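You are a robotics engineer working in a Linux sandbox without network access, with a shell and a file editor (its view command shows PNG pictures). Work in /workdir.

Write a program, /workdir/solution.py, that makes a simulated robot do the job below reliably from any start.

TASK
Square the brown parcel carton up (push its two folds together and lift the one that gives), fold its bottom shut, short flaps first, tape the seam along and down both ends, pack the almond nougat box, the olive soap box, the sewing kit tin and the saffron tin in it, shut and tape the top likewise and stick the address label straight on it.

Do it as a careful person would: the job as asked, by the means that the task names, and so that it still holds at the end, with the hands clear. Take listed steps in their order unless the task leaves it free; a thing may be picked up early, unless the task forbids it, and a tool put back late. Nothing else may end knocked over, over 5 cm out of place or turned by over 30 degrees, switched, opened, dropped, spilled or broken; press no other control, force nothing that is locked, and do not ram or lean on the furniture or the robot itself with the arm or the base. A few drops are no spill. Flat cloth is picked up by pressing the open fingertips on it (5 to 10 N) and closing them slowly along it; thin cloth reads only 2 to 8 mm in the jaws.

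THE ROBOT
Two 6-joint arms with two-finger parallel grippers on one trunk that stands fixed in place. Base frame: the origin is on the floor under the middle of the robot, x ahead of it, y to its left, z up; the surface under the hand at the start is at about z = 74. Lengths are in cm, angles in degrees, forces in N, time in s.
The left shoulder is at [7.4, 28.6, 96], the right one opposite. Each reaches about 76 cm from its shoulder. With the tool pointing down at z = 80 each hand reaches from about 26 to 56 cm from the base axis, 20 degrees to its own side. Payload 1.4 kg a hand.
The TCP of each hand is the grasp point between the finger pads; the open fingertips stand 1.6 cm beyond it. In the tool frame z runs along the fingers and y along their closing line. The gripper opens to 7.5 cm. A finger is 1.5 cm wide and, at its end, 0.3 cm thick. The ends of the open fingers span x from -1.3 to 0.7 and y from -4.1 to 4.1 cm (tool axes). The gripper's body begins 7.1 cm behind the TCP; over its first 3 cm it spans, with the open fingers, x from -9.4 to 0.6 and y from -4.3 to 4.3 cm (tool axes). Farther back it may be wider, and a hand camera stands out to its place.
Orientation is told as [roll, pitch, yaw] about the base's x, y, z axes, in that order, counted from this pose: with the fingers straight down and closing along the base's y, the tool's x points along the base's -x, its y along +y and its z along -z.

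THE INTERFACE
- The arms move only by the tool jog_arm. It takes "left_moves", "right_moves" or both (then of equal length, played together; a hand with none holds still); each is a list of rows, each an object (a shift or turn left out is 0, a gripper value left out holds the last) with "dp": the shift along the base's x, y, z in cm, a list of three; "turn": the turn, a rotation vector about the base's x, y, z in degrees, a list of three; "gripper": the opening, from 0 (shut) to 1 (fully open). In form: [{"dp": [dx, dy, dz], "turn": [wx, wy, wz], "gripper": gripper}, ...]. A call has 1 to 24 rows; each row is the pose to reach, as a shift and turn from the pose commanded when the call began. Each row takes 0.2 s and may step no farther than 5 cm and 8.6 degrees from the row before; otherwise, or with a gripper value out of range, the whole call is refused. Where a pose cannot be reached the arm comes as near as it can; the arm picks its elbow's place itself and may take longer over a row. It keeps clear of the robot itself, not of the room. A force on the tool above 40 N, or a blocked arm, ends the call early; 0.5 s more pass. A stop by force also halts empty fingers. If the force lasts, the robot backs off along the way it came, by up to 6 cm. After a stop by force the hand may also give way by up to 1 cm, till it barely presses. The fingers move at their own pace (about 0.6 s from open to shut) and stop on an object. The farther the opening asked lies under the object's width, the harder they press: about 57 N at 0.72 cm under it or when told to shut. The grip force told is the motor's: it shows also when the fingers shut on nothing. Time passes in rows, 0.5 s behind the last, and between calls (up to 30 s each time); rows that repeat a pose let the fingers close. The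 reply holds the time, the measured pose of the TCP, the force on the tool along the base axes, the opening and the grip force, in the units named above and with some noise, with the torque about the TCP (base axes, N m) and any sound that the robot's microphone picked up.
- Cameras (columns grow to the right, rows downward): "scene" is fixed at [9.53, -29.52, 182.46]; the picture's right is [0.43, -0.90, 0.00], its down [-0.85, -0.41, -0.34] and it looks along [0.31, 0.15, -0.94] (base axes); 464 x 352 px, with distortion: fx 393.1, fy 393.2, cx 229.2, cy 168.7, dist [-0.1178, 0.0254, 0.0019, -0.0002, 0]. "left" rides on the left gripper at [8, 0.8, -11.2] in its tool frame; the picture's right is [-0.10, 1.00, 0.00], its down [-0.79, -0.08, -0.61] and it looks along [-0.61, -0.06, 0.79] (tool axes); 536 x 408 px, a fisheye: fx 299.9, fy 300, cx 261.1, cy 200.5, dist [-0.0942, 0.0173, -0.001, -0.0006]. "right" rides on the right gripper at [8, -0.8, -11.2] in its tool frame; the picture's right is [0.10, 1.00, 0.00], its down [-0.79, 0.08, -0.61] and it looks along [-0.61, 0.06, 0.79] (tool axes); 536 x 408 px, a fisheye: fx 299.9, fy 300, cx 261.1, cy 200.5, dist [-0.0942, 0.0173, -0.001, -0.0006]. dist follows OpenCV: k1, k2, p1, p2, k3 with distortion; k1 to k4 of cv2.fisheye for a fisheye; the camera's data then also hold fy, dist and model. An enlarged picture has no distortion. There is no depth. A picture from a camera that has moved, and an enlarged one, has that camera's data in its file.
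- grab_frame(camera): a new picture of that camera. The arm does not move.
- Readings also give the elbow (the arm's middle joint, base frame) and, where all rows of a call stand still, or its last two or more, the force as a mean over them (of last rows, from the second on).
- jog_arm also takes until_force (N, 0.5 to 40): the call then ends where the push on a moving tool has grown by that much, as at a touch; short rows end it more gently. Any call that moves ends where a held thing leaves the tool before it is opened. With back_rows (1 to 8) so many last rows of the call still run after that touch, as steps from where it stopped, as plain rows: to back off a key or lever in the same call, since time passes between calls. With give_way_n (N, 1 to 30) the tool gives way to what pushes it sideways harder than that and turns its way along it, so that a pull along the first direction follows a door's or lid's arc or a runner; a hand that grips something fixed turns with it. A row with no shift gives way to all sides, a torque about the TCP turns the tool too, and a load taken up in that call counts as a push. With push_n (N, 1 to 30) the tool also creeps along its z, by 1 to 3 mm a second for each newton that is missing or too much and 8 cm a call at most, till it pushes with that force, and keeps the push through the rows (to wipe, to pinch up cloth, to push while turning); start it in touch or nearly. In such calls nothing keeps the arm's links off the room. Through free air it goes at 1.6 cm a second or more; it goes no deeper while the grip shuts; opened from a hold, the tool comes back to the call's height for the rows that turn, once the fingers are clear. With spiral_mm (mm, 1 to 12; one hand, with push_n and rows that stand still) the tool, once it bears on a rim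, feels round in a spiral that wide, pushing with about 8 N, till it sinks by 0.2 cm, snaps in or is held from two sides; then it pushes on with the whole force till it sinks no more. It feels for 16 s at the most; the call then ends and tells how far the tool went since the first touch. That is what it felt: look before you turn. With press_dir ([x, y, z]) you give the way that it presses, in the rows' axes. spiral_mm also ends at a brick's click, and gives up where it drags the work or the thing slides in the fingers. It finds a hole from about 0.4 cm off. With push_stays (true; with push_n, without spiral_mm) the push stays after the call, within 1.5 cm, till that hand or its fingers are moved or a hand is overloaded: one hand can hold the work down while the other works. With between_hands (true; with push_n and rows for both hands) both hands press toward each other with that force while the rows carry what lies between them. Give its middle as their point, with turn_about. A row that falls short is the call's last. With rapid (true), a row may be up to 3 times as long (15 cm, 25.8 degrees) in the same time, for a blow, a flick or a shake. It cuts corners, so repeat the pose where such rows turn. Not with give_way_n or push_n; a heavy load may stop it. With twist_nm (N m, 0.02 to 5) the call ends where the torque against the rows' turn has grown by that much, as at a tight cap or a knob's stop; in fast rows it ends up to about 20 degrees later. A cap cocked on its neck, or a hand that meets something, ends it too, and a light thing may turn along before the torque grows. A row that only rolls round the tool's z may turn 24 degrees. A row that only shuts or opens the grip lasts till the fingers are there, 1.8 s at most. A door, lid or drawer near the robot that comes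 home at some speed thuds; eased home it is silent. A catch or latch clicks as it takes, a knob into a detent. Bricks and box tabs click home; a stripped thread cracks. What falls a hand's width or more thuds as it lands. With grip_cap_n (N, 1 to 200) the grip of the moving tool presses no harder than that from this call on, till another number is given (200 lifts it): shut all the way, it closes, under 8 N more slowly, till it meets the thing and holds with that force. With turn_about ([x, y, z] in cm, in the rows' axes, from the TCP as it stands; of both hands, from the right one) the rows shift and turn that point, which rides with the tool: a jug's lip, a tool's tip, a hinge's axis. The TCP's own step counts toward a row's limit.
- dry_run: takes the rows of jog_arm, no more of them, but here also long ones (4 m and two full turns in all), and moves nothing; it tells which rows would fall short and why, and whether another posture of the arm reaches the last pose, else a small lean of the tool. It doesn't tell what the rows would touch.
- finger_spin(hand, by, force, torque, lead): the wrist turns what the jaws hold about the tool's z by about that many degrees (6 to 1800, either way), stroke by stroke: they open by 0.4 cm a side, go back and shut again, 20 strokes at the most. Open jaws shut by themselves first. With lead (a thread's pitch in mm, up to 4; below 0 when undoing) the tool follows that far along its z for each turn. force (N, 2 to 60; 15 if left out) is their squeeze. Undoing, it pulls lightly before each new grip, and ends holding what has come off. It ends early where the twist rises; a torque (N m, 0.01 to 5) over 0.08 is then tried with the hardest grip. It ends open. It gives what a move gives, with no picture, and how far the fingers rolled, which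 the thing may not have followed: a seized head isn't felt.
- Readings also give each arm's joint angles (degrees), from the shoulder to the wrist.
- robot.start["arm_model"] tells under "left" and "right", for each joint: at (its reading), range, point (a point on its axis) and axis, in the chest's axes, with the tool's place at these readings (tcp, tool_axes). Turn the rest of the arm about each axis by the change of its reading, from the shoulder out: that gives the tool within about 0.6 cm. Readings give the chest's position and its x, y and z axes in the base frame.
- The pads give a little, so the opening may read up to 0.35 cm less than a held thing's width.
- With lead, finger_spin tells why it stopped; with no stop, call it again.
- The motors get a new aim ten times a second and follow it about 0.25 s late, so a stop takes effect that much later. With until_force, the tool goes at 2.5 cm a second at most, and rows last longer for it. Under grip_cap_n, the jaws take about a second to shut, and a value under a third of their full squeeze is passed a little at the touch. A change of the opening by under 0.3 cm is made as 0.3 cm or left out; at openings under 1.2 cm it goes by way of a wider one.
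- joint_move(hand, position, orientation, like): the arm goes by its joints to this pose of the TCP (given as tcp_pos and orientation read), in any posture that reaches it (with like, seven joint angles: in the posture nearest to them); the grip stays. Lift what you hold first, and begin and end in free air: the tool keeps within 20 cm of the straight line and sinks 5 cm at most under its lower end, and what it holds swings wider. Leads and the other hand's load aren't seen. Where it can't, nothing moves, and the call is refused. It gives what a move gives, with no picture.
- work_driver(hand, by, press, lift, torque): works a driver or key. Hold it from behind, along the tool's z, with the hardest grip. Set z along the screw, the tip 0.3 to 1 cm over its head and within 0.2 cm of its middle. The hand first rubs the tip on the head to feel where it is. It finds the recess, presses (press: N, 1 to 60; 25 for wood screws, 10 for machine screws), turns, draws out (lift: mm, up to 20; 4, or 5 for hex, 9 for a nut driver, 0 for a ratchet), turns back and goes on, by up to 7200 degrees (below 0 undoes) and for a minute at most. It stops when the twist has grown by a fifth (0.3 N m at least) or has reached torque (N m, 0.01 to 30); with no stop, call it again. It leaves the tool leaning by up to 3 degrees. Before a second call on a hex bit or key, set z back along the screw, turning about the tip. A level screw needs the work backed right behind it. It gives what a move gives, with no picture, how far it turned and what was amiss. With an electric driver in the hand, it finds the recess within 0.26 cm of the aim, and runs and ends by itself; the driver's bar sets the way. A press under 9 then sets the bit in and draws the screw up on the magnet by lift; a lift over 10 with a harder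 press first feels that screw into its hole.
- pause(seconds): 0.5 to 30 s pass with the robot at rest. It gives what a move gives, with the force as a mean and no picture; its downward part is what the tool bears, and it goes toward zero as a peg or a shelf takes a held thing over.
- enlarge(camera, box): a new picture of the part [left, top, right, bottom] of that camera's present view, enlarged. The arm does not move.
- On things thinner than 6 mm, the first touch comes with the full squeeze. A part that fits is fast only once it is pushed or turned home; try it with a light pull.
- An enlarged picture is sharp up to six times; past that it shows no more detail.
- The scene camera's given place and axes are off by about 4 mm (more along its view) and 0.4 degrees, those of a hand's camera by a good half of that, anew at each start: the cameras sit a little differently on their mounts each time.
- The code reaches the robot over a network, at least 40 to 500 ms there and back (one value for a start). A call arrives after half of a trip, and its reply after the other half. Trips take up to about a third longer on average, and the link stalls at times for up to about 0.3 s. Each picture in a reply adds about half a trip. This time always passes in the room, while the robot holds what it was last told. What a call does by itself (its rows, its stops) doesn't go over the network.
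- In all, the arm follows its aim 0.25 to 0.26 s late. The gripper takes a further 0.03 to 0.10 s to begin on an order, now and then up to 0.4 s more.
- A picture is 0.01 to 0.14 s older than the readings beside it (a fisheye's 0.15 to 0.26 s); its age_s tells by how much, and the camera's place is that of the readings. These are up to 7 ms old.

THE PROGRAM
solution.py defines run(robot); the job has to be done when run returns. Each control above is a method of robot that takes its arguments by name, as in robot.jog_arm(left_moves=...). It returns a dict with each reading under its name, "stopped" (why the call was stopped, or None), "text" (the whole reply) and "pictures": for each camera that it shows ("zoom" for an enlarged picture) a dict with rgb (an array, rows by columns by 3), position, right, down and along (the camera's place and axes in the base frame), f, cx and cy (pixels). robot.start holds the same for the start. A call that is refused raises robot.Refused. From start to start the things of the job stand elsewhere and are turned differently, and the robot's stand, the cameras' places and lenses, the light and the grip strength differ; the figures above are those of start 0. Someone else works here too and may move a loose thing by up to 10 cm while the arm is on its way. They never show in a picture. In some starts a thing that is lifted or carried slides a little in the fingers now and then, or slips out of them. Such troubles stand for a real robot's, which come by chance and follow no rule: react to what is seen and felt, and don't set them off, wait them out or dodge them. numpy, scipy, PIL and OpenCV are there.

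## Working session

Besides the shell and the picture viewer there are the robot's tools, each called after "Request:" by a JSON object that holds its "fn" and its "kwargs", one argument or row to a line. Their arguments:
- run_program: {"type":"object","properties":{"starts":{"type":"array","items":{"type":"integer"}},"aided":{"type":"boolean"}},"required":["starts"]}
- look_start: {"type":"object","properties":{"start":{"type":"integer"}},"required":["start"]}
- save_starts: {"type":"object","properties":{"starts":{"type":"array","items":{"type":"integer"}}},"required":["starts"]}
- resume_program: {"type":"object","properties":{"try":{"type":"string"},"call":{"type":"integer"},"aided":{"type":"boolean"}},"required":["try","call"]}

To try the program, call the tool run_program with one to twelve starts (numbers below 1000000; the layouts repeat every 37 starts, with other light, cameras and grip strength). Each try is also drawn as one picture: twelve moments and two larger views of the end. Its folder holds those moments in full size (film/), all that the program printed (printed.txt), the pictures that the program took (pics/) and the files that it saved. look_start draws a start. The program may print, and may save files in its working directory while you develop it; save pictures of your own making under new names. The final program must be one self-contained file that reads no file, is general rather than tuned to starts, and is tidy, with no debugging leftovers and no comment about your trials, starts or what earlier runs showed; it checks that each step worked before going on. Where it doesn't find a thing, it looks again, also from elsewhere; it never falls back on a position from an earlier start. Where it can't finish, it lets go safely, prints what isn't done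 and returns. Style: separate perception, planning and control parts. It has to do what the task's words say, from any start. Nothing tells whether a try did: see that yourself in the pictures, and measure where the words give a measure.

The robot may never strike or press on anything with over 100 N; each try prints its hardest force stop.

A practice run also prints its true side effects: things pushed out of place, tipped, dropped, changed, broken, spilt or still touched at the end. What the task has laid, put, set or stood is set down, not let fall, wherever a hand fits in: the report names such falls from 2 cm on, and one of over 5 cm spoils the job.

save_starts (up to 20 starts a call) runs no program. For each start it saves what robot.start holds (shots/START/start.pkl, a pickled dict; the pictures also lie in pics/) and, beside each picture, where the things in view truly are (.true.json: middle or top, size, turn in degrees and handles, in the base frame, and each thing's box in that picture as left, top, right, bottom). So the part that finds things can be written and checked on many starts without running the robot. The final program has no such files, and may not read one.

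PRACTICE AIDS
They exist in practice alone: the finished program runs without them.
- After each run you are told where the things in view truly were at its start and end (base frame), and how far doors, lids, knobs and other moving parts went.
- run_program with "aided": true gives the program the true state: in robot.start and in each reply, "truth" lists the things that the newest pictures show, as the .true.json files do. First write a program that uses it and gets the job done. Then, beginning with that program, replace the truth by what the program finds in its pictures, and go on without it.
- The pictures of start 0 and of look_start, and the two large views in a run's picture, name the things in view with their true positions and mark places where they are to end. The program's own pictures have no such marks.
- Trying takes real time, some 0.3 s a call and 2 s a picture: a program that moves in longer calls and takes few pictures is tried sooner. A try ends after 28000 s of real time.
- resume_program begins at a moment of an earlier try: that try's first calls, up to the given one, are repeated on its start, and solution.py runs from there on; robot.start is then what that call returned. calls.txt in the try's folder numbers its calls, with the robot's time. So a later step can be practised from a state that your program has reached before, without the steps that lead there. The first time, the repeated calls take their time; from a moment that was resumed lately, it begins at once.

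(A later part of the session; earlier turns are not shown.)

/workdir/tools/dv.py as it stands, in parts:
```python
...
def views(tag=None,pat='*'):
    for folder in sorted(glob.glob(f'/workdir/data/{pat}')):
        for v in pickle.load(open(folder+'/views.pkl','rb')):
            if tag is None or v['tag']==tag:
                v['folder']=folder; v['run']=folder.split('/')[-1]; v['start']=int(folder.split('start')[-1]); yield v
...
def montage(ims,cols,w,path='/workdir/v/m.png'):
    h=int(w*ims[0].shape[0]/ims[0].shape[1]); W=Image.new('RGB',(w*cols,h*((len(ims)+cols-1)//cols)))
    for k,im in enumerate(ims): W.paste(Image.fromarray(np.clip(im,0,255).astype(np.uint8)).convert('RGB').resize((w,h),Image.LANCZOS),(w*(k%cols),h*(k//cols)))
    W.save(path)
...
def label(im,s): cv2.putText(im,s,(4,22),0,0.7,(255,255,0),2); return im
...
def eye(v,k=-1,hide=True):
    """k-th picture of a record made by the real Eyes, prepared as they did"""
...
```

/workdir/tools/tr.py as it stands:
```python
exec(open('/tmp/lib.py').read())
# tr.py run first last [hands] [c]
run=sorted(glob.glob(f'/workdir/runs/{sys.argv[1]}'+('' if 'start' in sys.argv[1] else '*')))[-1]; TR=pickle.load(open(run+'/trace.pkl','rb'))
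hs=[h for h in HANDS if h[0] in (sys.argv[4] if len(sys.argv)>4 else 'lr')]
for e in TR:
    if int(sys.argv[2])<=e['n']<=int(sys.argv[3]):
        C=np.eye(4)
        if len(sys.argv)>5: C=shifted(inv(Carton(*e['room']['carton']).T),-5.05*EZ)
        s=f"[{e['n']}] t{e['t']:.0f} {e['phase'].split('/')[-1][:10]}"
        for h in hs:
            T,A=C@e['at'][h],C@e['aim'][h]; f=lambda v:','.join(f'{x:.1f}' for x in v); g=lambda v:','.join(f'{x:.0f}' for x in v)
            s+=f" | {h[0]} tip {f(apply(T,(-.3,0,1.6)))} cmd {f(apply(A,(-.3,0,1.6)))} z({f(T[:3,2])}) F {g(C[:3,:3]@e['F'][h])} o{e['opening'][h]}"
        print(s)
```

```bash
cd /workdir; cat dev/log.py; cat tools/dv.py
```

```text
# ---- development only: logging, truth, resuming ----
import pickle, traceback, time as _time
np.set_printoptions(suppress=True, linewidth=200, precision=2)
_LOG = open('log.txt', 'w')
def log(*a):
    print(*a, file=_LOG, flush=True)
def room_state(r):
    c = r.carton
    return dict(things=dict(r.things), poses=dict(r.poses), gun_home=r.gun_home, near_edge=r.near_edge, carton=None if c is None else (c.place.copy(), dict(c.upper), c.lower, c.skew))
def set_room(r, s):
    r.things, r.poses, r.near_edge = dict(s['things']), dict(s['poses']), s['near_edge']
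    r.gun_home = s.get('gun_home')
    r.carton = None if s['carton'] is None else Carton(*s['carton'])
def phase():
    st = [f.name for f in traceback.extract_stack()]
    return '/'.join([f for f in st if f not in ('<module>', 'call', 'play', 'move', 'grip', '<lambda>', 'run', '__init__', 'phase', '_run_module_as_main', 'outer', 'rep_carton', '<listcomp>', '_run_code')][-2:])
_Arms = Arms
class Arms(_Arms):
    def __init__(self, robot, room):
        super().__init__(robot, room)
        self.n = 0; self.views = []; self.pics = []; self.trace = []
        self.T = {}; self.merge()
    def merge(self):
        self.T.update(self.truth())
    def call(self, name, **k):
        r = super().call(name, **k); self.n += 1
        if r.get('pictures'): self.pics.append((self.n, list(r['pictures'])[0]))
        if r.get('heard') and r['heard'].replace('rip', '').strip(', '): log('  HEARD', self.n, phase(), r['heard'])
        if r.get('stopped'): log('  STOP', self.n, phase(), r['stopped'][:110])
        for key in r:
            if 'out of reach' in key: log('  SHORT', self.n, phase(), key[:5], r[key][:110])
        return r
    def play(self, rows, grip=None, **o):
        s = super().play(rows, grip, **o)
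        self.trace.append(dict(n=self.n, phase=phase(), t=self.state['time_s'], aim=dict(self.aim), at={h: self.at(h) for h in HANDS}, F={h: self.force(h) for h in HANDS},
                               opening={h: self.opening(h) for h in HANDS}, heard=list(self.heard), room=room_state(self.room), held=dict(self.held), weight=dict(self.weight)))
        return s
    def truth(self):
        return {t["name"].replace("brown parcel carton ", ""): t for t in self.state.get("truth", [])}
    def record(self, tag, **ctx):
        self.views.append(dict(tag=tag, n=self.n, pics=self.pics, truth=self.truth(), at={h: self.at(h) for h in HANDS}, opening={h: self.opening(h) for h in HANDS}, room=room_state(self.room), **ctx))
        self.pics = []
    def dump(self):
        pickle.dump(self.views, open('views.pkl', 'wb')); pickle.dump(self.trace, open('trace.pkl', 'wb'))
_route = route
def route(body, A, B, obstacles):
    nodes, lack = _route(body, A, B, obstacles)
    if lack > 1.0: log('  route lacks', body.hand, phase(), round(lack, 1), len(nodes))
    return nodes, lack

def true_carton(T, old):
    """(place, corner, upper angles, lower angles) from the truth."""
    walls = [t for k, t in T.items() if k.endswith('wall')]
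    F = [(k, vec(*t['pivot']), vec(*t['axis']), t['now']) for k, t in T.items() if k.endswith('flap')]
    if not F: return old.place, 90, {}, {}, -1, 0
    if walls: ax = vec(*walls[0]['axis'])
    else: ax = old.T[:3, 2]
    tilt = math.degrees(math.asin(min(1, abs(ax[2]))))
    model = Carton((*old.place[:3], 90 if tilt > 45 else 0), old.upper, old.lower)
    for it in range(3):
        pairs = []
        for k, p, a, now in F:
            short = k.split()[0] in ('left', 'right')
            c = [(np.linalg.norm(model.flap_frame(s, 0, e)[:3, 3] - p), s, e) for s in (('left', 'right') if short else ('near', 'far')) for e in (1, -1)]
            _, s, e = min(c); pairs.append((s, e, p, a, now))
        if tilt > 45: dy = np.mean([wrap(yaw_of(a) - yaw_of(model.flap_frame(s, 0, e)[:3, 1]), 180) for s, e, p, a, now in pairs])
        else: dy = wrap(yaw_of(ax) - model.yaw, 180)
        model = model.moved(model.place + (0, 0, dy, 0))
        d = np.mean([p - model.flap_frame(s, 0, e)[:3, 3] for s, e, p, a, now in pairs], axis=0)
        model = model.moved(model.place + (d[0], d[1], 0, 0))
    w = (T.get('left wall') or T.get('right wall') or {}).get('now', 90)
    if tilt < 45 and 'inside' in T and not old.lower:
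        c = T['inside']; p = np.r_[c['top'][:2], 0] + 4.5 * heading(model.yaw) - 8.6 * cosd(w) * heading(model.yaw + 90)
        if np.linalg.norm(p[:2] - model.place[:2]) < 3: model = model.moved((*p[:2], model.yaw, 0))
    return model.place, w, {s: round(now) for s, e, p, a, now in pairs if e == 1}, {s: round(now) for s, e, p, a, now in pairs if e == -1}, round(tilt), round(d[2], 1)
def true_gun(T, Y):
    t = T['red tape gun']; c = vec(*t['centre']); m = vec(*t['handles'][0]); d = c - m
    n = unit(np.cross(d, Y)); X = rot(n, -math.degrees(math.atan2(1.7, 9.4))) @ unit(d)
    return pose(c, np.column_stack([X, np.cross(n, X), n]))
def true_pose(T, name):
    if name == 'flat':
        c = T['inside']; yaw = c['yaw'] + 90
        return level(*(np.r_[c['top'][:2], 74] + 4.5 * heading(yaw) - 8.5 * heading(yaw + 90)), wrap(yaw, 180))
    t = T[{'gun': 'red tape gun', 'label': 'address label'}.get(name, name)]
    return level(*t['centre'], t['yaw'] + 90 * (name == 'label'))
def rollrep(a, tag, grip=None):
    a.look('scene'); T = a.truth(); s = ''; a.pics.pop()
    tc = true_carton(T, a.room.carton); C = a.room.carton if tc is None else a.room.carton.moved(tc[0])
    if 'red tape gun' in T:
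        G = inv(C.T) @ true_gun(T, a.at('left')[:3, 1]); r = apply(G, ROLLER)
        s = f's {-r[1]:.1f} n {r[0]:.1f} z {r[2] - TOP:.1f} g {math.degrees(math.asin(G[1, 0])):.0f} side {math.degrees(math.asin(G[0, 0])):.0f}'
    if grip is not None:
        G = inv(a.room.carton.T) @ a.at('left') @ inv(grip); r = apply(G, ROLLER)
        s += f' | read s {-r[1]:.1f} n {r[0]:.1f} z {r[2] - TOP:.1f} g {math.degrees(math.asin(G[1, 0])):.0f} side {math.degrees(math.asin(G[0, 0])):.0f}'
    log(f'  [{a.n}]', tag, s, '| box', None if tc is None else np.round(tc[0] - a.room.carton.place, 1)[:3], None if tc is None else [tc[2].get(k) for k in ('near', 'far')], *a.heard)
if globals().get('ROLLREP', False):
    _roll = Taping.roll
    def roll(self, stations, **o):
        r = _roll(self, stations, **o); rollrep(self.arms, str(tuple(round(float(v), 1) for v in stations[-1])), self.grip); return r
    Taping.roll = roll

CAL = []; _cal = calibrate_arms
def calibrate_arms(views, flat):
    r = _cal(views, flat); CAL.append((len(r[-1]), round(float(np.median(r[-1])), 2))); return r
def r1(v): return np.round(np.asarray(v, float), 1).tolist()
def off_true(a, name, T):
    try: t = true_pose(a.truth(), name)
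    except KeyError: return 'no truth'
    return f'err {r1((T - t)[:3, 3])} {wrap(yaw_of(T[:3, 0]) - yaw_of(t[:3, 0]), 360 if name == "gun" else 180):.0f}'
def watch(method, report):
    inner = getattr(Eyes, method)
    def outer(self, *args, **k):
        a = self.arms; before = dict(room=room_state(a.room), mounts=dict(self.mounts), bias=dict(BIAS), greys=dict(self.greys)); t0 = _time.process_time(); result = 'RAISED'
        try:
            result = inner(self, *args, **k); return result
        finally:
            keep = [x for x in args if not isinstance(x, Camera)]
            a.record(method, args=keep, result=None if isinstance(result, Camera) else result, before=before, phase=phase())
            try: text = result if isinstance(result, str) else report(a, self, before, result, *keep)
            except Exception as e: text = 'report failed ' + repr(e)
            if text is not None: log(f'  [{a.n}]', method, text, *([f'cpu {dt:.0f}'] if (dt := _time.process_time() - t0) > 8 else []))
    outer.__name__ = method; setattr(Eyes, method, outer)
def rep_carton(a, e, before, result, *hands):
    new, old = a.room.carton, Carton(*before['room']['carton'])
    place, w, up, low, tilt, dz = true_carton(a.truth(), new)
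    return f'{phase().split("/")[0]} {r1(new.place)} moved {r1((new.place - old.place)[:3])} err {r1((new.place - place)[:3])} corner {90 - new.skew:.0f}/{w} tilt {tilt} dz {dz} {up} {low if new.lower else ""}'
def rep_grip(a, e, before, g, *args):
    T = a.truth(); s = f'{r1(g[:3, 3])} {rotvec(g[:3, :3])[1]:.1f}'
    if 'red tape gun' not in T: return s
    tool = a.at('left'); G = true_gun(T, tool[:3, 1]); t = inv(G) @ tool
    return s + f' true {r1(t[:3, 3])} {rotvec(t[:3, :3])[1]:.1f} roller err {r1(apply(tool @ inv(g), ROLLER) - apply(G, ROLLER))}'
def rep_roller(a, e, before, seen, grip, *args):
    T = a.truth(); tool = a.at('left'); C = inv(a.room.carton.T)[:3, :3]; read = apply(tool @ inv(grip), ROLLER)
    if 'red tape gun' not in T: return 'no truth ' + ('None' if seen is None else f'{r1(C @ (seen - read))}')
    true = apply(true_gun(T, tool[:3, 1]), ROLLER)
    return f'read err {r1(C @ (read - true))} seen err ' + ('None' if seen is None else f'{r1(C @ (seen - true))}') + f' true n {apply(inv(a.room.carton.T), true)[0]:.1f}'
def rep_packed(a, e, before, result, name):
    T, C = a.truth(), inv(a.room.carton.T)
    return f'{result} ' + str([(k.split()[1], r1(apply(C, T[k]['centre'])), T[k].get('tilt')) for k in GOODS if k in T and k not in a.room.things])
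def rep_stuck(a, e, before, result, place):
    t = a.truth().get('address label'); C = a.room.carton
    return ('None' if result is None else f'{r1(apply(inv(C.T), result[:3, 3]))} {wrap(yaw_of(result[:3, 0]) - C.yaw, 90):.0f}') + ('' if not t else f" true {r1(apply(inv(C.T), t['centre']))} {wrap(t['yaw'] - C.yaw, 90):.0f} tilt {t['tilt']}")
seen_rep = lambda name: lambda a, e, before, T, *args: (n := name or args[-1]).split()[min(1, n.count(' '))] + (' UNSEEN' if T is None else f' {r1(T[:2, 3])} {yaw_of(T[:3, 0]):.0f} ' + off_true(a, n, T))
watch('find', seen_rep(None)); watch('flat', seen_rep('flat')); watch('close_look', seen_rep(None))
watch('calibrate', lambda a, e, *x: f"{[r1(BIAS[h][:6]) for h in HANDS]} flat {off_true(a, 'flat', a.room.poses['flat'])} scene {r1(apply(e.mounts['scene'], (42, 0, 74)) - (42, 0, 74))} {CAL}"); watch('bounds', lambda a, e, *x: f'edge {a.room.near_edge:.1f} leaflet {r1(a.room.things["leaflet"][0][0][:2, 3])}')
watch('goods', lambda a, e, *x: f'clutter {len(a.room.things["clutter"])}')
watch('carton', rep_carton); watch('gun_grip', rep_grip); watch('sight_roller', rep_roller); watch('flat_stays', lambda a, e, b, r: str(r)); watch('packed', rep_packed); watch('stuck_label', rep_stuck)
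watch('gun_hangs', lambda a, e, b, r, g: None if r else 'False')
for m in ('flaps_stay', 'shows', 'bottom_up', 'taped', 'astray'): watch(m, lambda a, e, before, result, *args: f'{args} {result}')
watch('seam_covered', lambda a, e, b, r, close: f'close={close} {r}')
if globals().get('BOTH'):
    _sc, _fs = Eyes.seam_covered, Eyes.flaps_stay
    def seam_covered(self, close):
        r = _sc(self, close)
        if r and not close: _sc(self, True)
        return r
    def flaps_stay(self, sides, usual):
        r = _fs(self, sides, usual); keep = self.arms.room.carton
        self.carton(loose=sides, close=True); got = [int(self.room.carton.upper[s]) for s in sides]
        log('  close flaps', sides, got, min(got) > usual - 17); self.room.carton = keep
        return r
    Eyes.seam_covered, Eyes.flaps_stay = seam_covered, flaps_stay
watch('held_label', lambda a, e, before, M, near: 'None' if M is None else f'{r1((M @ near - near)[:3, 3])} {r1(rotvec(M[:3, :3]))}')

def run(robot):
    arms = Arms(robot, Room()); eyes = Eyes(arms); first, last = 0, globals().get('LAST', 99); snaps = {}
    R = globals().get('RESUME')
    if R:
        first, arms.n, arms.aim, arms.rests = R['step'], R['n'], R['aim'], R['rests']; set_room(arms.room, R['room']); eyes.__dict__.update(R['eyes']); BIAS.update(R['bias'])
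    try:
        for i, (what, step) in list(enumerate(STEPS))[first:last + 1]:
            snaps[i] = dict(step=i, n=arms.n, aim=dict(arms.aim), rests=dict(arms.rests), room=room_state(arms.room), eyes={k: v for k, v in eyes.__dict__.items() if k in ('mounts', 'greys')}, bias=dict(BIAS))
            pickle.dump(snaps, open('snaps.pkl', 'wb'))
            log(f'== {i} {what} [{arms.n}] t{arms.state["time_s"]:.0f}')
            step(arms, eyes); arms.dump()
        i += 1
        snaps[i] = dict(step=i, n=arms.n, aim=dict(arms.aim), rests=dict(arms.rests), room=room_state(arms.room), eyes={k: v for k, v in eyes.__dict__.items() if k in ('mounts', 'greys')}, bias=dict(BIAS))
        pickle.dump(snaps, open('snaps.pkl', 'wb'))
        log(f'== done [{arms.n}] t{arms.state["time_s"]:.0f}')
    except Exception as e:
        log('FAILED', arms.n, repr(e), ' < '.join(f'{f.name}:{f.lineno}' for f in traceback.extract_tb(e.__traceback__)[::-1])); print('FAILED', what, repr(e))
        if isinstance(e, (Failure, robot.Refused)) and globals().get('LETGO'): let_go(arms, eyes)
    arms.dump()
# recorded views
exec(open('/workdir/tools/lib.py').read())
from PIL import Image
_FILES={}
def cam_of(folder,n,name):
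    if folder not in _FILES:
        N=[int(l.split()[0]) for l in open(folder+'/calls.txt') if l.split()[3] in ('grab_frame','enlarge')]
        F=sorted((f[:-4] for f in glob.glob(folder+'/pics/*.png') if '/000_' not in f),key=lambda f:int(f.split('/')[-1].split('_')[0]))
        assert len(N)==len(F),(folder,len(N),len(F)); _FILES[folder]=dict(zip(N,F))
    f=_FILES[folder][n]; assert f.endswith(name)
    d=json.load(open(f+'.json')); d['rgb']=np.array(Image.open(f+'.png').convert('RGB')); return Camera(d)
def views(tag=None,pat='*'):
    for folder in sorted(glob.glob(f'/workdir/data/{pat}')):
        for v in pickle.load(open(folder+'/views.pkl','rb')):
            if tag is None or v['tag']==tag:
                v['folder']=folder; v['run']=folder.split('/')[-1]; v['start']=int(folder.split('start')[-1]); yield v
def cams(v): return {name:cam_of(v['folder'],n,name) for n,name in v['pics']}
def montage(ims,cols,w,path='/workdir/v/m.png'):
    h=int(w*ims[0].shape[0]/ims[0].shape[1]); W=Image.new('RGB',(w*cols,h*((len(ims)+cols-1)//cols)))
    for k,im in enumerate(ims): W.paste(Image.fromarray(np.clip(im,0,255).astype(np.uint8)).convert('RGB').resize((w,h),Image.LANCZOS),(w*(k%cols),h*(k//cols)))
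    W.save(path)
def room_of(s):
    r=Room(); r.things,r.poses,r.near_edge=dict(s['things']),dict(s['poses']),s['near_edge']; r.gun_home=s.get('gun_home')
    r.carton=None if s['carton'] is None else Carton(*s['carton']); return r
src=open('/workdir/dev/log.py').read()
exec(src[src.index('def true_carton'):src.index('def rollrep')])
def scatter(d,title,xr=(-1.2,2),yr=(-1.6,1.2),S=360):
    im=np.full((S,S,3),255,np.uint8); px=lambda x,y:(int((x-xr[0])/(xr[1]-xr[0])*S),int(S-(y-yr[0])/(yr[1]-yr[0])*S))
    for g in np.arange(-3,3,0.5):
        c=(0,0,0) if g==0 else (210,210,210); cv2.line(im,px(g,-9),px(g,9),c); cv2.line(im,px(-9,g),px(9,g),c)
    col=cv2.applyColorMap((np.clip((d[:,2]+2)/3,0,1)*255).astype(np.uint8)[None],cv2.COLORMAP_JET)[0][:,::-1]
    for p,c in zip(d,col): cv2.circle(im,px(p[0],p[1]),1,c.tolist(),-1)
    cv2.putText(im,title,(5,18),0,0.6,(0,0,0),1); cv2.rectangle(im,(0,0),(S-1,S-1),(0,0,0)); return im
_G={}
def prep(v,name,hide=True):
    C=cams(v); cam=C[name]; key=(v['run'],'scene' if name=='zoom' else name)
    if key not in _G:
        first=next(w for w in views(None,v['run']) if any(n==key[1] for _,n in w['pics'])); _G[key]=grey_of(cams(first)[key[1]])
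    cam.grey=_G[key]
    if hide:
        for h in HANDS: cam.hide(limbs(h,v['at'][h],v['opening'][h])[:3 if h==name else 9])
        cam.hide(TRUNK)
    return cam
def overlay(cam,faces,col=(0,255,255),im=None):
    im=(255*(cam.rgb/255.)**0.7*(1-0.5*cam.hidden[...,None])).astype(np.uint8) if im is None else im
    for f in faces:
        P=np.vstack([np.linspace(a,b,8) for a,b in zip(f,np.roll(f,-1,0))]); cv2.polylines(im,[cv2.convexHull(np.round(cam.project(P)*16).astype(np.int32))],True,col,1,cv2.LINE_AA,4)
    return im
def label(im,s): cv2.putText(im,s,(4,22),0,0.7,(255,255,0),2); return im
def rect(T,sx,sy,z=0): return apply(T,np.c_[CORNERS*(sx/2,sy/2),np.full(4,z)])
def eye(v,k=-1,hide=True):
    """k-th picture of a record made by the real Eyes, prepared as they did"""
    n,name=v['pics'][k]; cam=cam_of(v['folder'],n,name); key='scene' if name=='zoom' else name
    tp=f"/workdir/runs/{v['run']}/trace.pkl"
    if os.path.exists(tp):
        if tp not in _G: _G[tp]=pickle.load(open(tp,'rb'))
        e=[e for e in _G[tp] if e['n']<=n]
        if e and n!=v['n']: v=dict(v,at=e[-1]['at'],opening=e[-1]['opening'])
    b=v['before']; G=b['greys']; cam.grey=G[key] if key in G else grey_of(cam)
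    BIAS.update(b.get('bias',dict.fromkeys(HANDS,UNBIASED)))
    if 'mounts' in b: cam.T=b['mounts'][key]@cam.T if key=='scene' else v['at'][key]@inv(as_read(key,v['at'][key]))@cam.T@b['mounts'][key]
    elif key=='scene': cam.T[:3,3]+=b['offset']
    if hide:
        cam.hide(TRUNK)
        for h in HANDS: cam.hide(limbs(h,v['at'][h],v['opening'][h])[:3 if h==name else None])
    return cam
```

```bash
cd /workdir; awk '/^== 10/,/^== 11/' runs/148_start34/log.txt | cut -c1-190; python3 tools/tr.py 148_start34 380 420 lr c | cut -c1-230
```

```text
== 10 tape the top [365] t1066
  [367] close_look gun [38.2, 27.4] -1 err [0.2, 0.3, 0.0] -0
  [369] close_look gun [38.5, 27.8] -0 err [0.5, 0.6, 0.0] 1
  [375] gun_grip [-9.3, -1.3, 0.2] -5.6 true [-9.3, -1.5, -0.1] -4.7 roller err [-0.6, 0.2, -0.3]
  [382] sight_roller read err [-0.7, 0.2, -0.1] seen err [-0.0, 0.3, -0.2] true n 0.8
  [384] gun_grip [-9.3, -1.3, 0.2] -4.2 true [-9.4, -1.3, -0.3] -4.5 roller err [-0.2, 0.4, 0.0]
  [385] sight_roller read err [-0.4, 0.2, 0.0] seen err [-0.2, 0.1, -0.5] true n 0.4
  [394] sight_roller read err [-0.1, -0.5, -0.0] seen err [-0.3, 0.0, -0.0] true n 0.3
  [396] sight_roller read err [-0.3, -0.8, -0.2] seen err [-0.3, -0.0, 0.0] true n -0.1
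  [398] sight_roller read err [-0.2, -0.9, -0.6] seen err [-0.3, -0.5, -0.1] true n -0.3
  HEARD 403 lay/roll snap, rip, rip, snap, rip
  HEARD 404 last_wall/roll snap
  [413] gun_grip [-9.5, -1.3, 0.2] 33.3 true [-9.9, -1.4, -0.4] 35.0 roller err [-1.1, -0.2, 0.9]
  [416] gun_grip [-9.7, -1.3, 0.2] 42.6 true [-10.1, -1.5, -0.5] 45.4 roller err [-1.7, 0.1, 0.9]
  [423] carton taped [39.5, 6.0, -43.3, 90.0] moved [0.0, 0.0, 0.0] err [-0.4, 0.2, 0.5] corner 90/90 tilt 90 dz -0.5 {'near': 90, 'left': 90} {}
  [423] seam_covered close=False False
  [428] carton taped [39.7, 6.0, -43.3, 90.0] moved [0.2, 0.0, 0.0] err [-0.2, 0.2, 0.5] corner 90/90 tilt 90 dz -0.5 {'near': 90, 'left': 90} {}
  [428] seam_covered close=True False
  [428] taped () False
  [429] find gun [38.0, 27.5] -0 err [-0.2, 0.2, 0.0] 1
  [431] close_look gun [38.3, 27.5] -1 err [0.1, 0.2, 0.0] 0
  [433] close_look gun [38.6, 27.5] -1 err [0.4, 0.2, 0.0] 0
  [439] gun_grip [-9.3, -1.3, 0.2] -4.7 true [-9.3, -1.4, -0.2] -4.3 roller err [-0.5, 0.1, -0.2]
  [446] sight_roller read err [-0.8, 0.3, -0.1] seen err [-0.2, 0.4, -0.2] true n 0.8
  [448] gun_grip [-9.3, -1.3, 0.2] -3.3 true [-9.4, -1.3, -0.4] -4.1 roller err [-0.1, 0.4, -0.1]
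  [449] sight_roller read err [-0.3, 0.2, -0.1] seen err [-0.2, 0.2, -0.6] true n 0.3
  [458] sight_roller read err [0.0, -0.4, -0.0] seen err [-0.2, 0.1, -0.0] true n 0.2
  [460] sight_roller read err [0.0, -0.6, -0.2] seen err [0.0, 0.0, 0.1] true n -0.3
  [462] sight_roller read err [-0.1, -0.9, -0.6] seen err [-0.0, -0.5, -0.1] true n -0.5
  HEARD 467 lay/roll snap, rip, rip, snap, rip
  HEARD 468 last_wall/roll snap
  [477] gun_grip [-9.6, -1.3, 0.2] 35.3 true [-9.9, -1.5, -0.5] 37.2 roller err [-1.2, 0.0, 0.9]
  [480] gun_grip [-9.7, -1.3, 0.2] 42.7 true [-10.0, -1.5, -0.5] 45.0 roller err [-1.5, 0.2, 0.8]
  [487] carton taped [39.5, 6.0, -43.4, 90.0] moved [-0.2, 0.0, -0.1] err [-0.4, 0.2, 0.3] corner 90/90 tilt 90 dz -0.5 {'near': 90, 'left': 90} {}
  [487] seam_covered close=False False
  [492] carton taped [39.9, 6.2, -43.4, 90.0] moved [0.5, 0.2, 0.0] err [0.0, 0.4, 0.3] corner 90/90 tilt 90 dz -0.5 {'near': 90, 'left': 90} {}
  [492] seam_covered close=True False
  [492] taped () False
  [493] find gun [37.9, 27.4] -1 err [-0.1, 0.3, 0.0] 0
  [495] close_look gun [38.2, 27.4] -1 err [0.2, 0.3, 0.0] 0
  [497] close_look gun [38.6, 27.7] -0 err [0.6, 0.5, 0.0] 1
  [503] gun_grip [-9.2, -1.3, 0.2] -5.4 true [-9.2, -1.4, -0.2] -4.3 roller err [-0.8, -0.0, -0.4]
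  [510] sight_roller read err [-0.7, 0.2, -0.1] seen err [0.0, 0.3, -0.2] true n 0.9
  [512] gun_grip [-9.2, -1.3, 0.2] -3.6 true [-9.4, -1.3, -0.5] -4.3 roller err [-0.1, 0.4, -0.0]
  [513] sight_roller read err [-0.4, 0.2, -0.0] seen err [-0.3, 0.2, -0.5] true n 0.5
  [522] sight_roller read err [0.0, -0.1, 0.0] seen err [-0.3, 0.1, 0.0] true n 0.3
  [524] sight_roller read err [-0.4, -0.6, 0.0] seen err [-0.5, -0.1, 0.2] true n 0.2
  [526] sight_roller read err [-0.4, -0.9, -0.3] seen err [-0.1, -0.6, -0.0] true n -0.1
  HEARD 532 last_wall/roll snap, rip, snap
  [541] gun_grip [-10.0, -1.3, 0.2] 33.3 true [-10.6, -1.4, -0.6] 35.1 roller err [-1.1, 0.1, 1.2]
  [544] gun_grip [-10.8, -1.3, 0.2] 44.1 true [-10.8, -1.5, -0.7] 45.2 roller err [-1.3, -0.0, 0.3]
  [551] carton taped [39.4, 6.0, -43.7, 90.0] moved [-0.5, -0.3, -0.3] err [-0.5, 0.1, 0.0] corner 90/90 tilt 90 dz -0.5 {'near': 90, 'left': 90} {}
  [551] seam_covered close=False True
  [555] taped () True
  [558] find gun [37.6, 27.6] 0 err [0.1, 0.3, 0.0] 0
== 11 stick the label on [558] t1557
[380] t1113 tape_seam | l tip 2.0,19.3,31.6 cmd 1.5,19.0,35.6 z(1.0,0.0,0.1) F 0,-0,-5 o2.17 | r tip 0.2,-3.5,0.2 cmd 0.1,-7.2,-4.0 z(0.0,0.5,-0.9) F 0,-6,14 o7.46
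[381] t1114 roll | l tip 2.0,19.3,31.6 cmd 1.5,19.0,35.6 z(1.0,0.0,0.1) F 1,0,-5 o2.17 | r tip 0.1,-3.5,0.2 cmd 0.1,-7.2,-4.0 z(0.0,0.5,-0.9) F 1,-3,13 o7.46
[383] t1119 roll | l tip 1.8,34.1,19.3 cmd 1.8,34.4,21.6 z(1.0,0.0,0.1) F -3,-3,-4 o2.17 | r tip 0.1,-3.5,0.3 cmd 0.1,-7.2,-4.0 z(0.0,0.5,-0.9) F 1,-2,13 o7.46
[386] t1123 roll | l tip 2.0,34.6,10.7 cmd 1.9,34.8,12.6 z(1.0,0.0,0.1) F 0,0,-4 o2.17 | r tip 0.1,-3.5,0.3 cmd 0.1,-7.2,-4.0 z(0.0,0.5,-0.9) F 1,-3,13 o7.46
[387] t1125 roll | l tip 1.6,33.0,9.2 cmd 2.4,30.0,9.6 z(1.0,0.0,0.0) F -0,6,-4 o2.17 | r tip 0.1,-3.5,0.3 cmd 0.1,-7.2,-4.0 z(0.0,0.5,-0.9) F 0,-3,14 o7.46
[388] t1127 roll | l tip 1.7,33.0,13.7 cmd 2.4,30.2,15.1 z(1.0,0.0,0.0) F -1,4,-5 o2.17 | r tip 0.1,-3.5,0.3 cmd 0.1,-7.2,-4.0 z(0.0,0.5,-0.9) F 0,-1,13 o7.46
[389] t1130 roll | l tip 2.0,27.4,21.0 cmd 2.0,27.3,23.7 z(1.0,0.0,0.1) F 2,2,-4 o2.17 | r tip 0.1,-3.5,0.3 cmd 0.1,-7.2,-4.0 z(0.0,0.5,-0.9) F 0,-3,14 o7.46
[390] t1132 roll | l tip 1.9,27.4,19.6 cmd 2.0,27.4,19.7 z(1.0,0.0,0.1) F -0,1,1 o2.17 | r tip 0.1,-3.5,0.3 cmd 0.1,-7.2,-4.0 z(0.0,0.5,-0.9) F 1,-2,12 o7.49
[391] t1135 roll | l tip 2.0,16.4,21.9 cmd 2.0,16.1,22.1 z(1.0,0.0,0.1) F 2,2,-2 o2.17 | r tip 0.0,-3.5,0.2 cmd 0.1,-7.2,-4.0 z(0.0,0.5,-0.9) F 1,-3,14 o7.49
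[392] t1136 tape_seam | l tip 2.0,16.4,21.8 cmd 2.0,16.1,22.1 z(1.0,0.0,0.1) F -0,2,-0 o2.17 | r tip -0.0,-2.5,3.0 cmd -0.0,-2.1,3.8 z(0.0,0.5,-0.9) F 1,-0,-1 o7.49
[393] t1141 tape_seam | l tip 2.0,16.4,21.8 cmd 2.0,16.1,22.1 z(1.0,0.0,0.1) F 2,1,0 o2.17 | r tip 7.2,-6.5,-0.1 cmd 7.7,-8.1,-4.6 z(-0.6,0.7,-0.4) F -0,-1,12 o0.0
[395] t1146 roll | l tip 1.9,-0.3,25.1 cmd 1.7,-0.8,23.7 z(1.0,-0.0,0.1) F 2,2,-2 o2.17 | r tip 7.2,-6.5,-0.1 cmd 7.7,-8.1,-4.6 z(-0.6,0.7,-0.4) F 0,0,11 o0.0
[397] t1152 roll | l tip 2.0,-19.1,22.3 cmd 2.0,-19.6,22.2 z(1.0,-0.0,0.0) F -3,4,-2 o2.17 | r tip 7.2,-6.5,-0.1 cmd 7.7,-8.1,-4.6 z(-0.6,0.7,-0.4) F -0,0,11 o0.0
[399] t1155 roll | l tip 2.4,-25.5,20.7 cmd 2.5,-26.0,21.6 z(1.0,-0.0,0.0) F -1,2,-1 o2.17 | r tip 7.2,-6.5,-0.1 cmd 7.7,-8.1,-4.6 z(-0.6,0.7,-0.4) F 0,1,11 o0.0
[400] t1156 roll | l tip 2.6,-27.7,22.1 cmd 2.6,-28.1,24.5 z(1.0,-0.1,0.1) F -1,0,-2 o2.17 | r tip 7.2,-6.5,-0.1 cmd 7.7,-8.1,-4.6 z(-0.6,0.7,-0.4) F -1,-1,12 o0.0
[401] t1158 roll | l tip 2.7,-27.9,17.6 cmd 2.7,-28.2,19.7 z(1.0,-0.1,0.1) F -1,2,-1 o2.17 | r tip 7.2,-6.5,-0.1 cmd 7.7,-8.1,-4.6 z(-0.6,0.7,-0.4) F -1,-0,12 o0.0
[402] t1159 roll | l tip 1.9,-28.0,17.0 cmd 1.8,-28.2,19.7 z(1.0,-0.1,0.1) F 2,-0,-5 o2.17 | r tip 7.2,-6.5,-0.1 cmd 7.7,-8.1,-4.6 z(-0.6,0.7,-0.4) F -0,-0,12 o0.0
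[403] t1162 roll | l tip 1.7,-27.9,14.0 cmd 1.8,-25.2,13.8 z(1.0,-0.1,0.1) F 0,-4,-1 o2.17 | r tip 7.2,-6.5,-0.1 cmd 7.7,-8.1,-4.6 z(-0.6,0.7,-0.4) F -0,-0,11 o0.0
[404] t1167 roll | l tip 1.7,-18.5,32.7 cmd 1.4,-18.3,36.6 z(1.0,-0.0,0.1) F 2,-3,-4 o2.2 | r tip 7.2,-6.5,-0.1 cmd 7.7,-8.1,-4.6 z(-0.6,0.7,-0.4) F -0,-1,11 o0.0
[405] t1170 roll | l tip 1.6,15.1,31.0 cmd 1.5,14.9,34.8 z(1.0,0.0,0.1) F -3,-2,-6 o2.17 | r tip 7.2,-6.5,-0.1 cmd 7.7,-8.1,-4.6 z(-0.6,0.7,-0.4) F -1,0,12 o0.0
[406] t1172 withdraw | l tip 1.6,15.2,31.0 cmd 1.5,14.9,34.8 z(1.0,0.0,0.1) F -2,-2,-4 o2.17 | r tip 7.1,-6.7,3.9 cmd 7.2,-6.5,4.4 z(-0.6,0.7,-0.4) F 2,3,-1 o0.0
[407] t1176 travel | l tip 1.6,15.2,31.0 cmd 1.5,14.9,34.8 z(1.0,0.0,0.1) F -1,-1,-4 o2.17 | r tip 24.0,-55.7,19.7 cmd 23.9,-55.7,20.3 z(0.5,-0.1,-0.9) F 1,0,-0 o0.0
[408] t1180 travel | l tip -3.5,24.6,29.8 cmd -3.9,24.2,34.7 z(0.7,0.7,0.1) F 1,1,-2 o2.17 | r tip 24.0,-55.7,19.7 cmd 23.9,-55.7,20.3 z(0.5,-0.1,-0.9) F 1,-0,-0 o0.0
[409] t1182 return_gun | l tip -3.5,24.6,29.8 cmd -3.9,24.2,34.7 z(0.7,0.7,0.1) F 1,1,-2 o2.2 | r tip 24.0,-55.7,19.7 cmd 23.9,-55.7,20.3 z(0.5,-0.1,-0.9) F 0,0,-1 o0.0
[410] t1184 return_gun | l tip -6.5,21.9,23.7 cmd -5.7,22.4,26.4 z(0.6,0.6,-0.5) F -3,-3,-6 o2.2 | r tip 24.0,-55.7,19.7 cmd 23.9,-55.7,20.3 z(0.5,-0.1,-0.9) F 0,0,-1 o0.0
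[411] t1188 return_gun | l tip -8.9,19.4,20.7 cmd -8.5,19.8,21.8 z(0.4,0.3,-0.9) F -3,-2,-5 o2.2 | r tip 23.9,-55.7,19.8 cmd 23.9,-55.7,20.3 z(0.5,-0.1,-0.9) F 1,0,0 o0.0
[412] t1189 return_gun | l tip -8.7,19.5,20.7 cmd -8.5,19.8,21.8 z(0.4,0.3,-0.9) F -2,-1,-6 o2.17 | r tip 23.9,-55.7,19.8 cmd 23.9,-55.7,20.3 z(0.5,-0.1,-0.9) F 1,0,-0 o0.0
[414] t1192 return_gun | l tip -8.8,19.4,20.8 cmd -8.5,19.8,21.8 z(0.4,0.3,-0.9) F -1,-1,-6 o2.2 | r tip 23.9,-55.7,19.8 cmd 23.9,-55.7,20.3 z(0.5,-0.1,-0.9) F 1,1,-0 o0.0
[415] t1193 return_gun | l tip -8.8,19.4,20.7 cmd -8.5,19.8,21.8 z(0.4,0.3,-0.9) F 1,0,-3 o2.17 | r tip 23.9,-55.7,19.8 cmd 23.9,-55.7,20.3 z(0.5,-0.1,-0.9) F -0,1,0 o0.0
[417] t1200 return_gun | l tip -9.8,18.3,12.3 cmd -9.2,18.8,14.4 z(0.7,0.6,-0.3) F -1,-0,-0 o2.17 | r tip 23.9,-55.8,19.8 cmd 23.9,-55.7,20.3 z(0.5,-0.1,-0.9) F 0,0,-0 o0.0
[418] t1202 return_gun | l tip -14.5,13.9,9.5 cmd -15.3,13.3,8.2 z(0.5,0.5,-0.7) F -3,-3,0 o2.2 | r tip 23.9,-55.8,19.8 cmd 23.9,-55.7,20.3 z(0.5,-0.1,-0.9) F 1,0,1 o0.0
[419] t1207 return_gun | l tip -22.0,6.8,-8.2 cmd -22.7,6.5,-9.2 z(0.0,0.0,-1.0) F 1,-1,7 o2.2 | r tip 23.9,-55.8,19.8 cmd 23.9,-55.7,20.3 z(0.5,-0.1,-0.9) F 0,0,0 o0.0
[420] t1208 return_gun | l tip -22.3,6.6,-8.6 cmd -22.7,6.5,-9.2 z(0.0,0.0,-1.0) F 0,1,2 o5.53 | r tip 23.9,-55.8,19.8 cmd 23.9,-55.7,20.3 z(0.5,-0.1,-0.9) F 0,-0,-0 o0.0
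```

```bash
cd /workdir; export OMP_NUM_THREADS=1 OPENBLAS_NUM_THREADS=1; cat > /tmp/v34.py <<'E'
exec(open('/workdir/tools/dv.py').read())
ims=[]
for run in ('148_start34','148_start41'):
  for v in views('carton',run):
    if 'taped' in v['phase'] and v['n']>330 and v['pics'][-1][1]!='zoom':
        ims.append(label((255*(eye(v).rgb/255.)**0.7).astype(np.uint8),f"{run[-2:]} {v['n']}"))
print(len(ims)); montage(ims[:6],3,536)
E
python3 /tmp/v34.py; awk '/^== 10/,/^== 11/' runs/148_start41/log.txt | grep -E "HEARD|SHORT|STOP|taped|covered" | cut -c1-190; grep -h "HEARD.*roll" runs/148*/log.txt | sed 's/HEARD [0-9]*//' | sort | uniq -c
```

```text
6
  HEARD 415 lay/roll snap
  SHORT 418 line_up/roll left  row 1 (row 1: the arm would meet the robot's body; short by 0.7 cm and 0.0 degrees)
  SHORT 419 line_up/roll left  row 1 (row 1: the arm would meet the robot's body; short by 1.5 cm and 2.0 degrees)
  SHORT 420 lay/roll left  row 1 (row 1: the arm would meet the robot's body; short by 0.7 cm and 0.0 degrees)
  [438] carton taped [36.9, -2.4, -53.2, 90.0] moved [0.6, 0.0, -1.5] err [0.1, -0.1, -0.9] corner 90/87.9 tilt 90 dz -0.4 {'near': 90, 'left': 90, 'right': 102, 'far': 89} {'near': 90}
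  [438] seam_covered close=False False
  [443] carton taped [37.0, -2.4, -52.8, 90.0] moved [0.1, 0.1, 0.4] err [0.2, 0.0, -0.4] corner 90/87.9 tilt 90 dz -0.4 {'near': 90, 'left': 90, 'right': 102, 'far': 89} {'near': 90}
  [443] seam_covered close=True False
  [443] taped () False
  SHORT 491 line_up/roll left  row 1 (row 1: the arm would meet the robot's body; short by 1.2 cm and 0.0 degrees)
  SHORT 492 line_up/roll left  row 1 (row 1: the arm would meet the robot's body; short by 1.3 cm and 1.0 degrees)
  SHORT 493 lay/roll left  row 1 (row 1: the arm would meet the robot's body; short by 1.0 cm and 0.0 degrees)
  HEARD 494 withdraw/roll snap
  [511] carton taped [36.6, -2.5, -52.8, 90.0] moved [0.1, -0.2, -0.8] err [-0.1, -0.2, -1.2] corner 90/87.9 tilt 90 dz -0.4 {'near': 90, 'left': 90, 'right': 102, 'far': 89} {'near': 90}
  [511] seam_covered close=False False
  [516] carton taped [36.7, -2.4, -51.7, 90.0] moved [0.1, 0.1, 1.0] err [0.0, -0.1, -0.2] corner 90/87.9 tilt 90 dz -0.4 {'near': 90, 'left': 90, 'right': 102, 'far': 89} {'near': 90}
  [516] seam_covered close=True False
  [516] taped () False
  HEARD 556 lay/roll snap, rip, rip, rip
  HEARD 557 last_wall/roll snap
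  [577] carton taped [36.7, -2.6, -53.2, 90.0] moved [0.0, -0.2, -1.5] err [-0.1, -0.3, -1.4] corner 90/87.9 tilt 90 dz -0.5 {'near': 90, 'left': 90, 'right': 101} {}
  [577] seam_covered close=False False
  [582] carton taped [36.8, -2.4, -52.4, 90.0] moved [0.0, 0.2, 0.8] err [-0.0, -0.0, -0.7] corner 90/87.9 tilt 90 dz -0.5 {'near': 90, 'left': 90, 'right': 101} {}
  [582] seam_covered close=True False
  [582] taped () False
  SHORT 625 lay/roll left  row 1 (row 1: the arm would meet the robot's body; short by 0.5 cm and 2.0 degrees)
  HEARD 626 last_wall/roll snap
  [643] carton taped [36.8, -2.6, -54.0, 90.0] moved [0.0, -0.2, -1.5] err [-0.1, -0.2, -1.9] corner 90/87.9 tilt 90 dz -0.5 {'near': 90, 'left': 90, 'right': 101} {}
  [643] seam_covered close=False False
  [648] carton taped [36.8, -2.6, -52.4, 90.0] moved [0.0, 0.0, 1.5] err [-0.1, -0.2, -0.4] corner 90/87.9 tilt 90 dz -0.5 {'near': 90, 'left': 90, 'right': 101} {}
  [648] seam_covered close=True False
  [648] taped () False
      2    first_wall/roll rip, snap, rip
     21    last_wall/roll snap
      2    last_wall/roll snap, rip, snap
      6    lay/roll rip, rip, snap, rip
      1    lay/roll snap
      7    lay/roll snap, rip
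      1    lay/roll snap, rip, rip, rip
      2    lay/roll snap, rip, rip, snap, rip
      1    withdraw/roll snap
```

View /workdir/v/m.png

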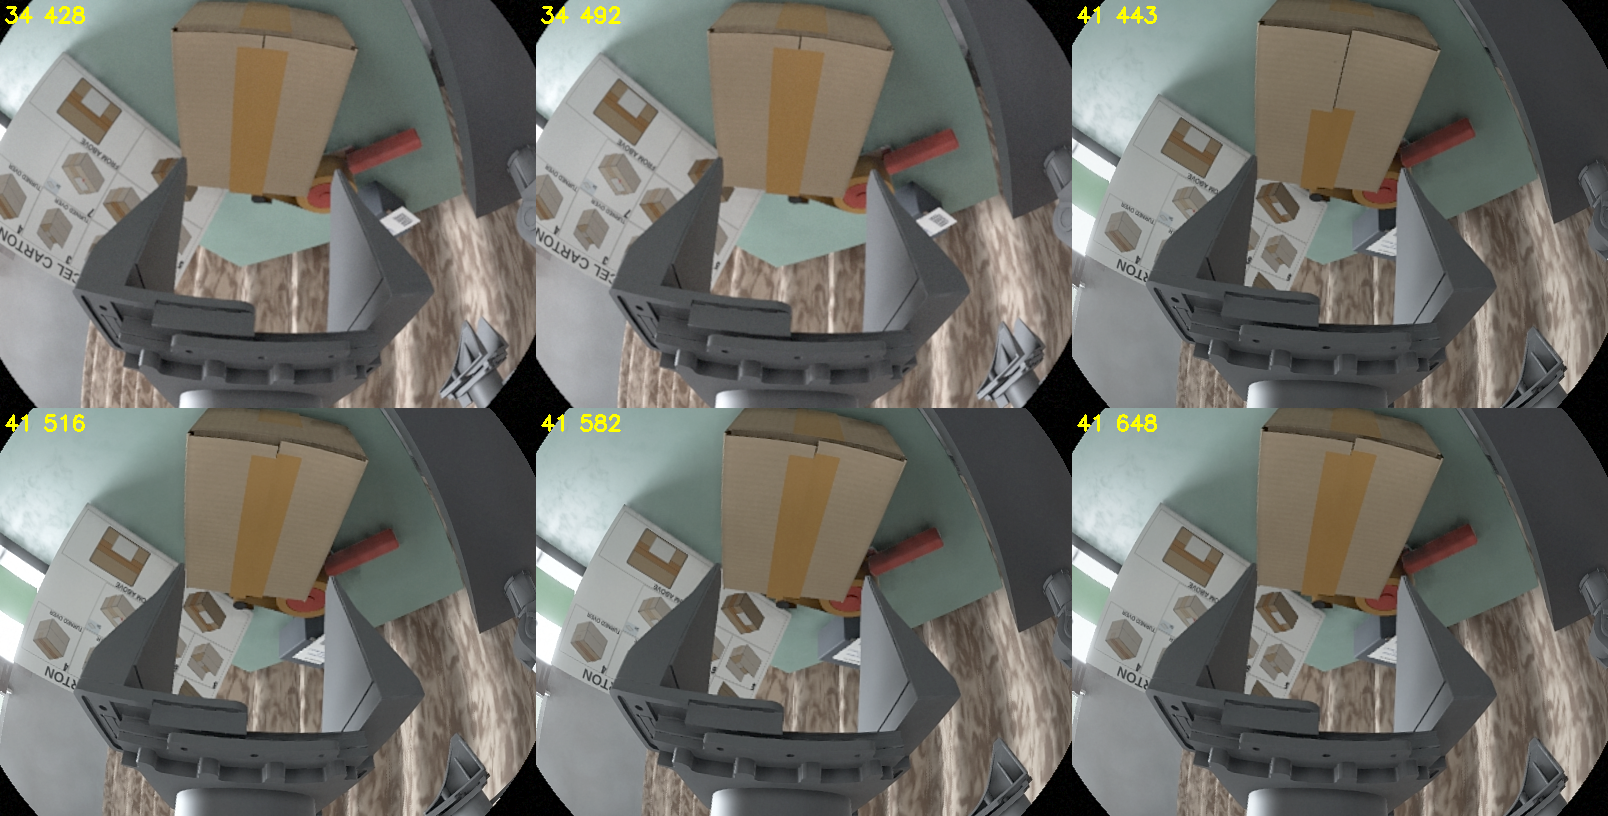

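```bash
cd /workdir; for r in runs/14[5-8]_*; do echo $r $(awk '/^== /{s=$2} /HEARD.*roll/{ $1="";$2=""; printf "| %s%s ", s, $0} /taped \(\)/{printf "=> %s ", $NF}' $r/log.txt); done | cut -c1-330
```

```text
runs/145_start31 | 3 withdraw/roll snap => False | 3 withdraw/roll snap => False | 3 withdraw/roll snap => False
runs/145_start49 | 3 last_wall/roll snap => True | 10 lay/roll snap, rip | 10 last_wall/roll snap, rip, snap => True
runs/145_start59 | 3 last_wall/roll snap => True | 10 first_wall/roll rip, snap, rip | 10 lay/roll snap, rip | 10 last_wall/roll snap, rip, snap => True
runs/146_start59
runs/147_start31 | 3 last_wall/roll snap => True
runs/147_start4 | 3 last_wall/roll snap => True | 10 withdraw/roll snap => False | 10 last_wall/roll snap => False | 10 last_wall/roll snap => False | 10 withdraw/roll snap => False
runs/147_start9 | 3 last_wall/roll snap => True | 10 lay/roll snap, rip | 10 last_wall/roll snap, rip, snap => True
runs/148_start13 | 3 last_wall/roll snap => True
runs/148_start16 | 3 last_wall/roll snap => True | 10 lay/roll snap, rip | 10 lay/roll rip, rip, snap, rip | 10 last_wall/roll snap => True
runs/148_start20
runs/148_start23 | 3 last_wall/roll snap => True | 10 lay/roll snap, rip | 10 lay/roll rip, rip, snap, rip | 10 last_wall/roll snap => True
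runs/148_start26 | 3 last_wall/roll snap => True | 10 lay/roll snap, rip | 10 lay/roll rip, rip, snap, rip | 10 last_wall/roll snap => True
runs/148_start27 | 3 last_wall/roll snap => True | 10 lay/roll snap, rip | 10 last_wall/roll snap, rip, snap => True
runs/148_start32 | 3 last_wall/roll snap => True | 10 first_wall/roll rip, snap, rip | 10 lay/roll snap, rip | 10 lay/roll rip, rip, snap, rip | 10 last_wall/roll snap => True
runs/148_start33 | 3 last_wall/roll snap => True | 10 first_wall/roll rip, snap, rip | 10 lay/roll snap, rip | 10 lay/roll rip, rip, snap, rip | 10 last_wall/roll snap => True
runs/148_start34 | 3 last_wall/roll snap => True | 10 lay/roll snap, rip, rip, snap, rip | 10 last_wall/roll snap => False | 10 lay/roll snap, rip, rip, snap, rip | 10 last_wall/roll snap => False | 10 last_wall/roll snap, rip, snap => True
runs/148_start41 | 3 last_wall/roll snap => True | 10 lay/roll snap => False | 10 withdraw/roll snap => False | 10 lay/roll snap, rip, rip, rip | 10 last_wall/roll snap => False | 10 last_wall/roll snap => False
runs/148_start6 | 3 last_wall/roll snap => True | 10 lay/roll snap, rip | 10 lay/roll rip, rip, snap, rip | 10 last_wall/roll snap => True
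runs/148_start68 | 3 last_wall/roll snap => True
```

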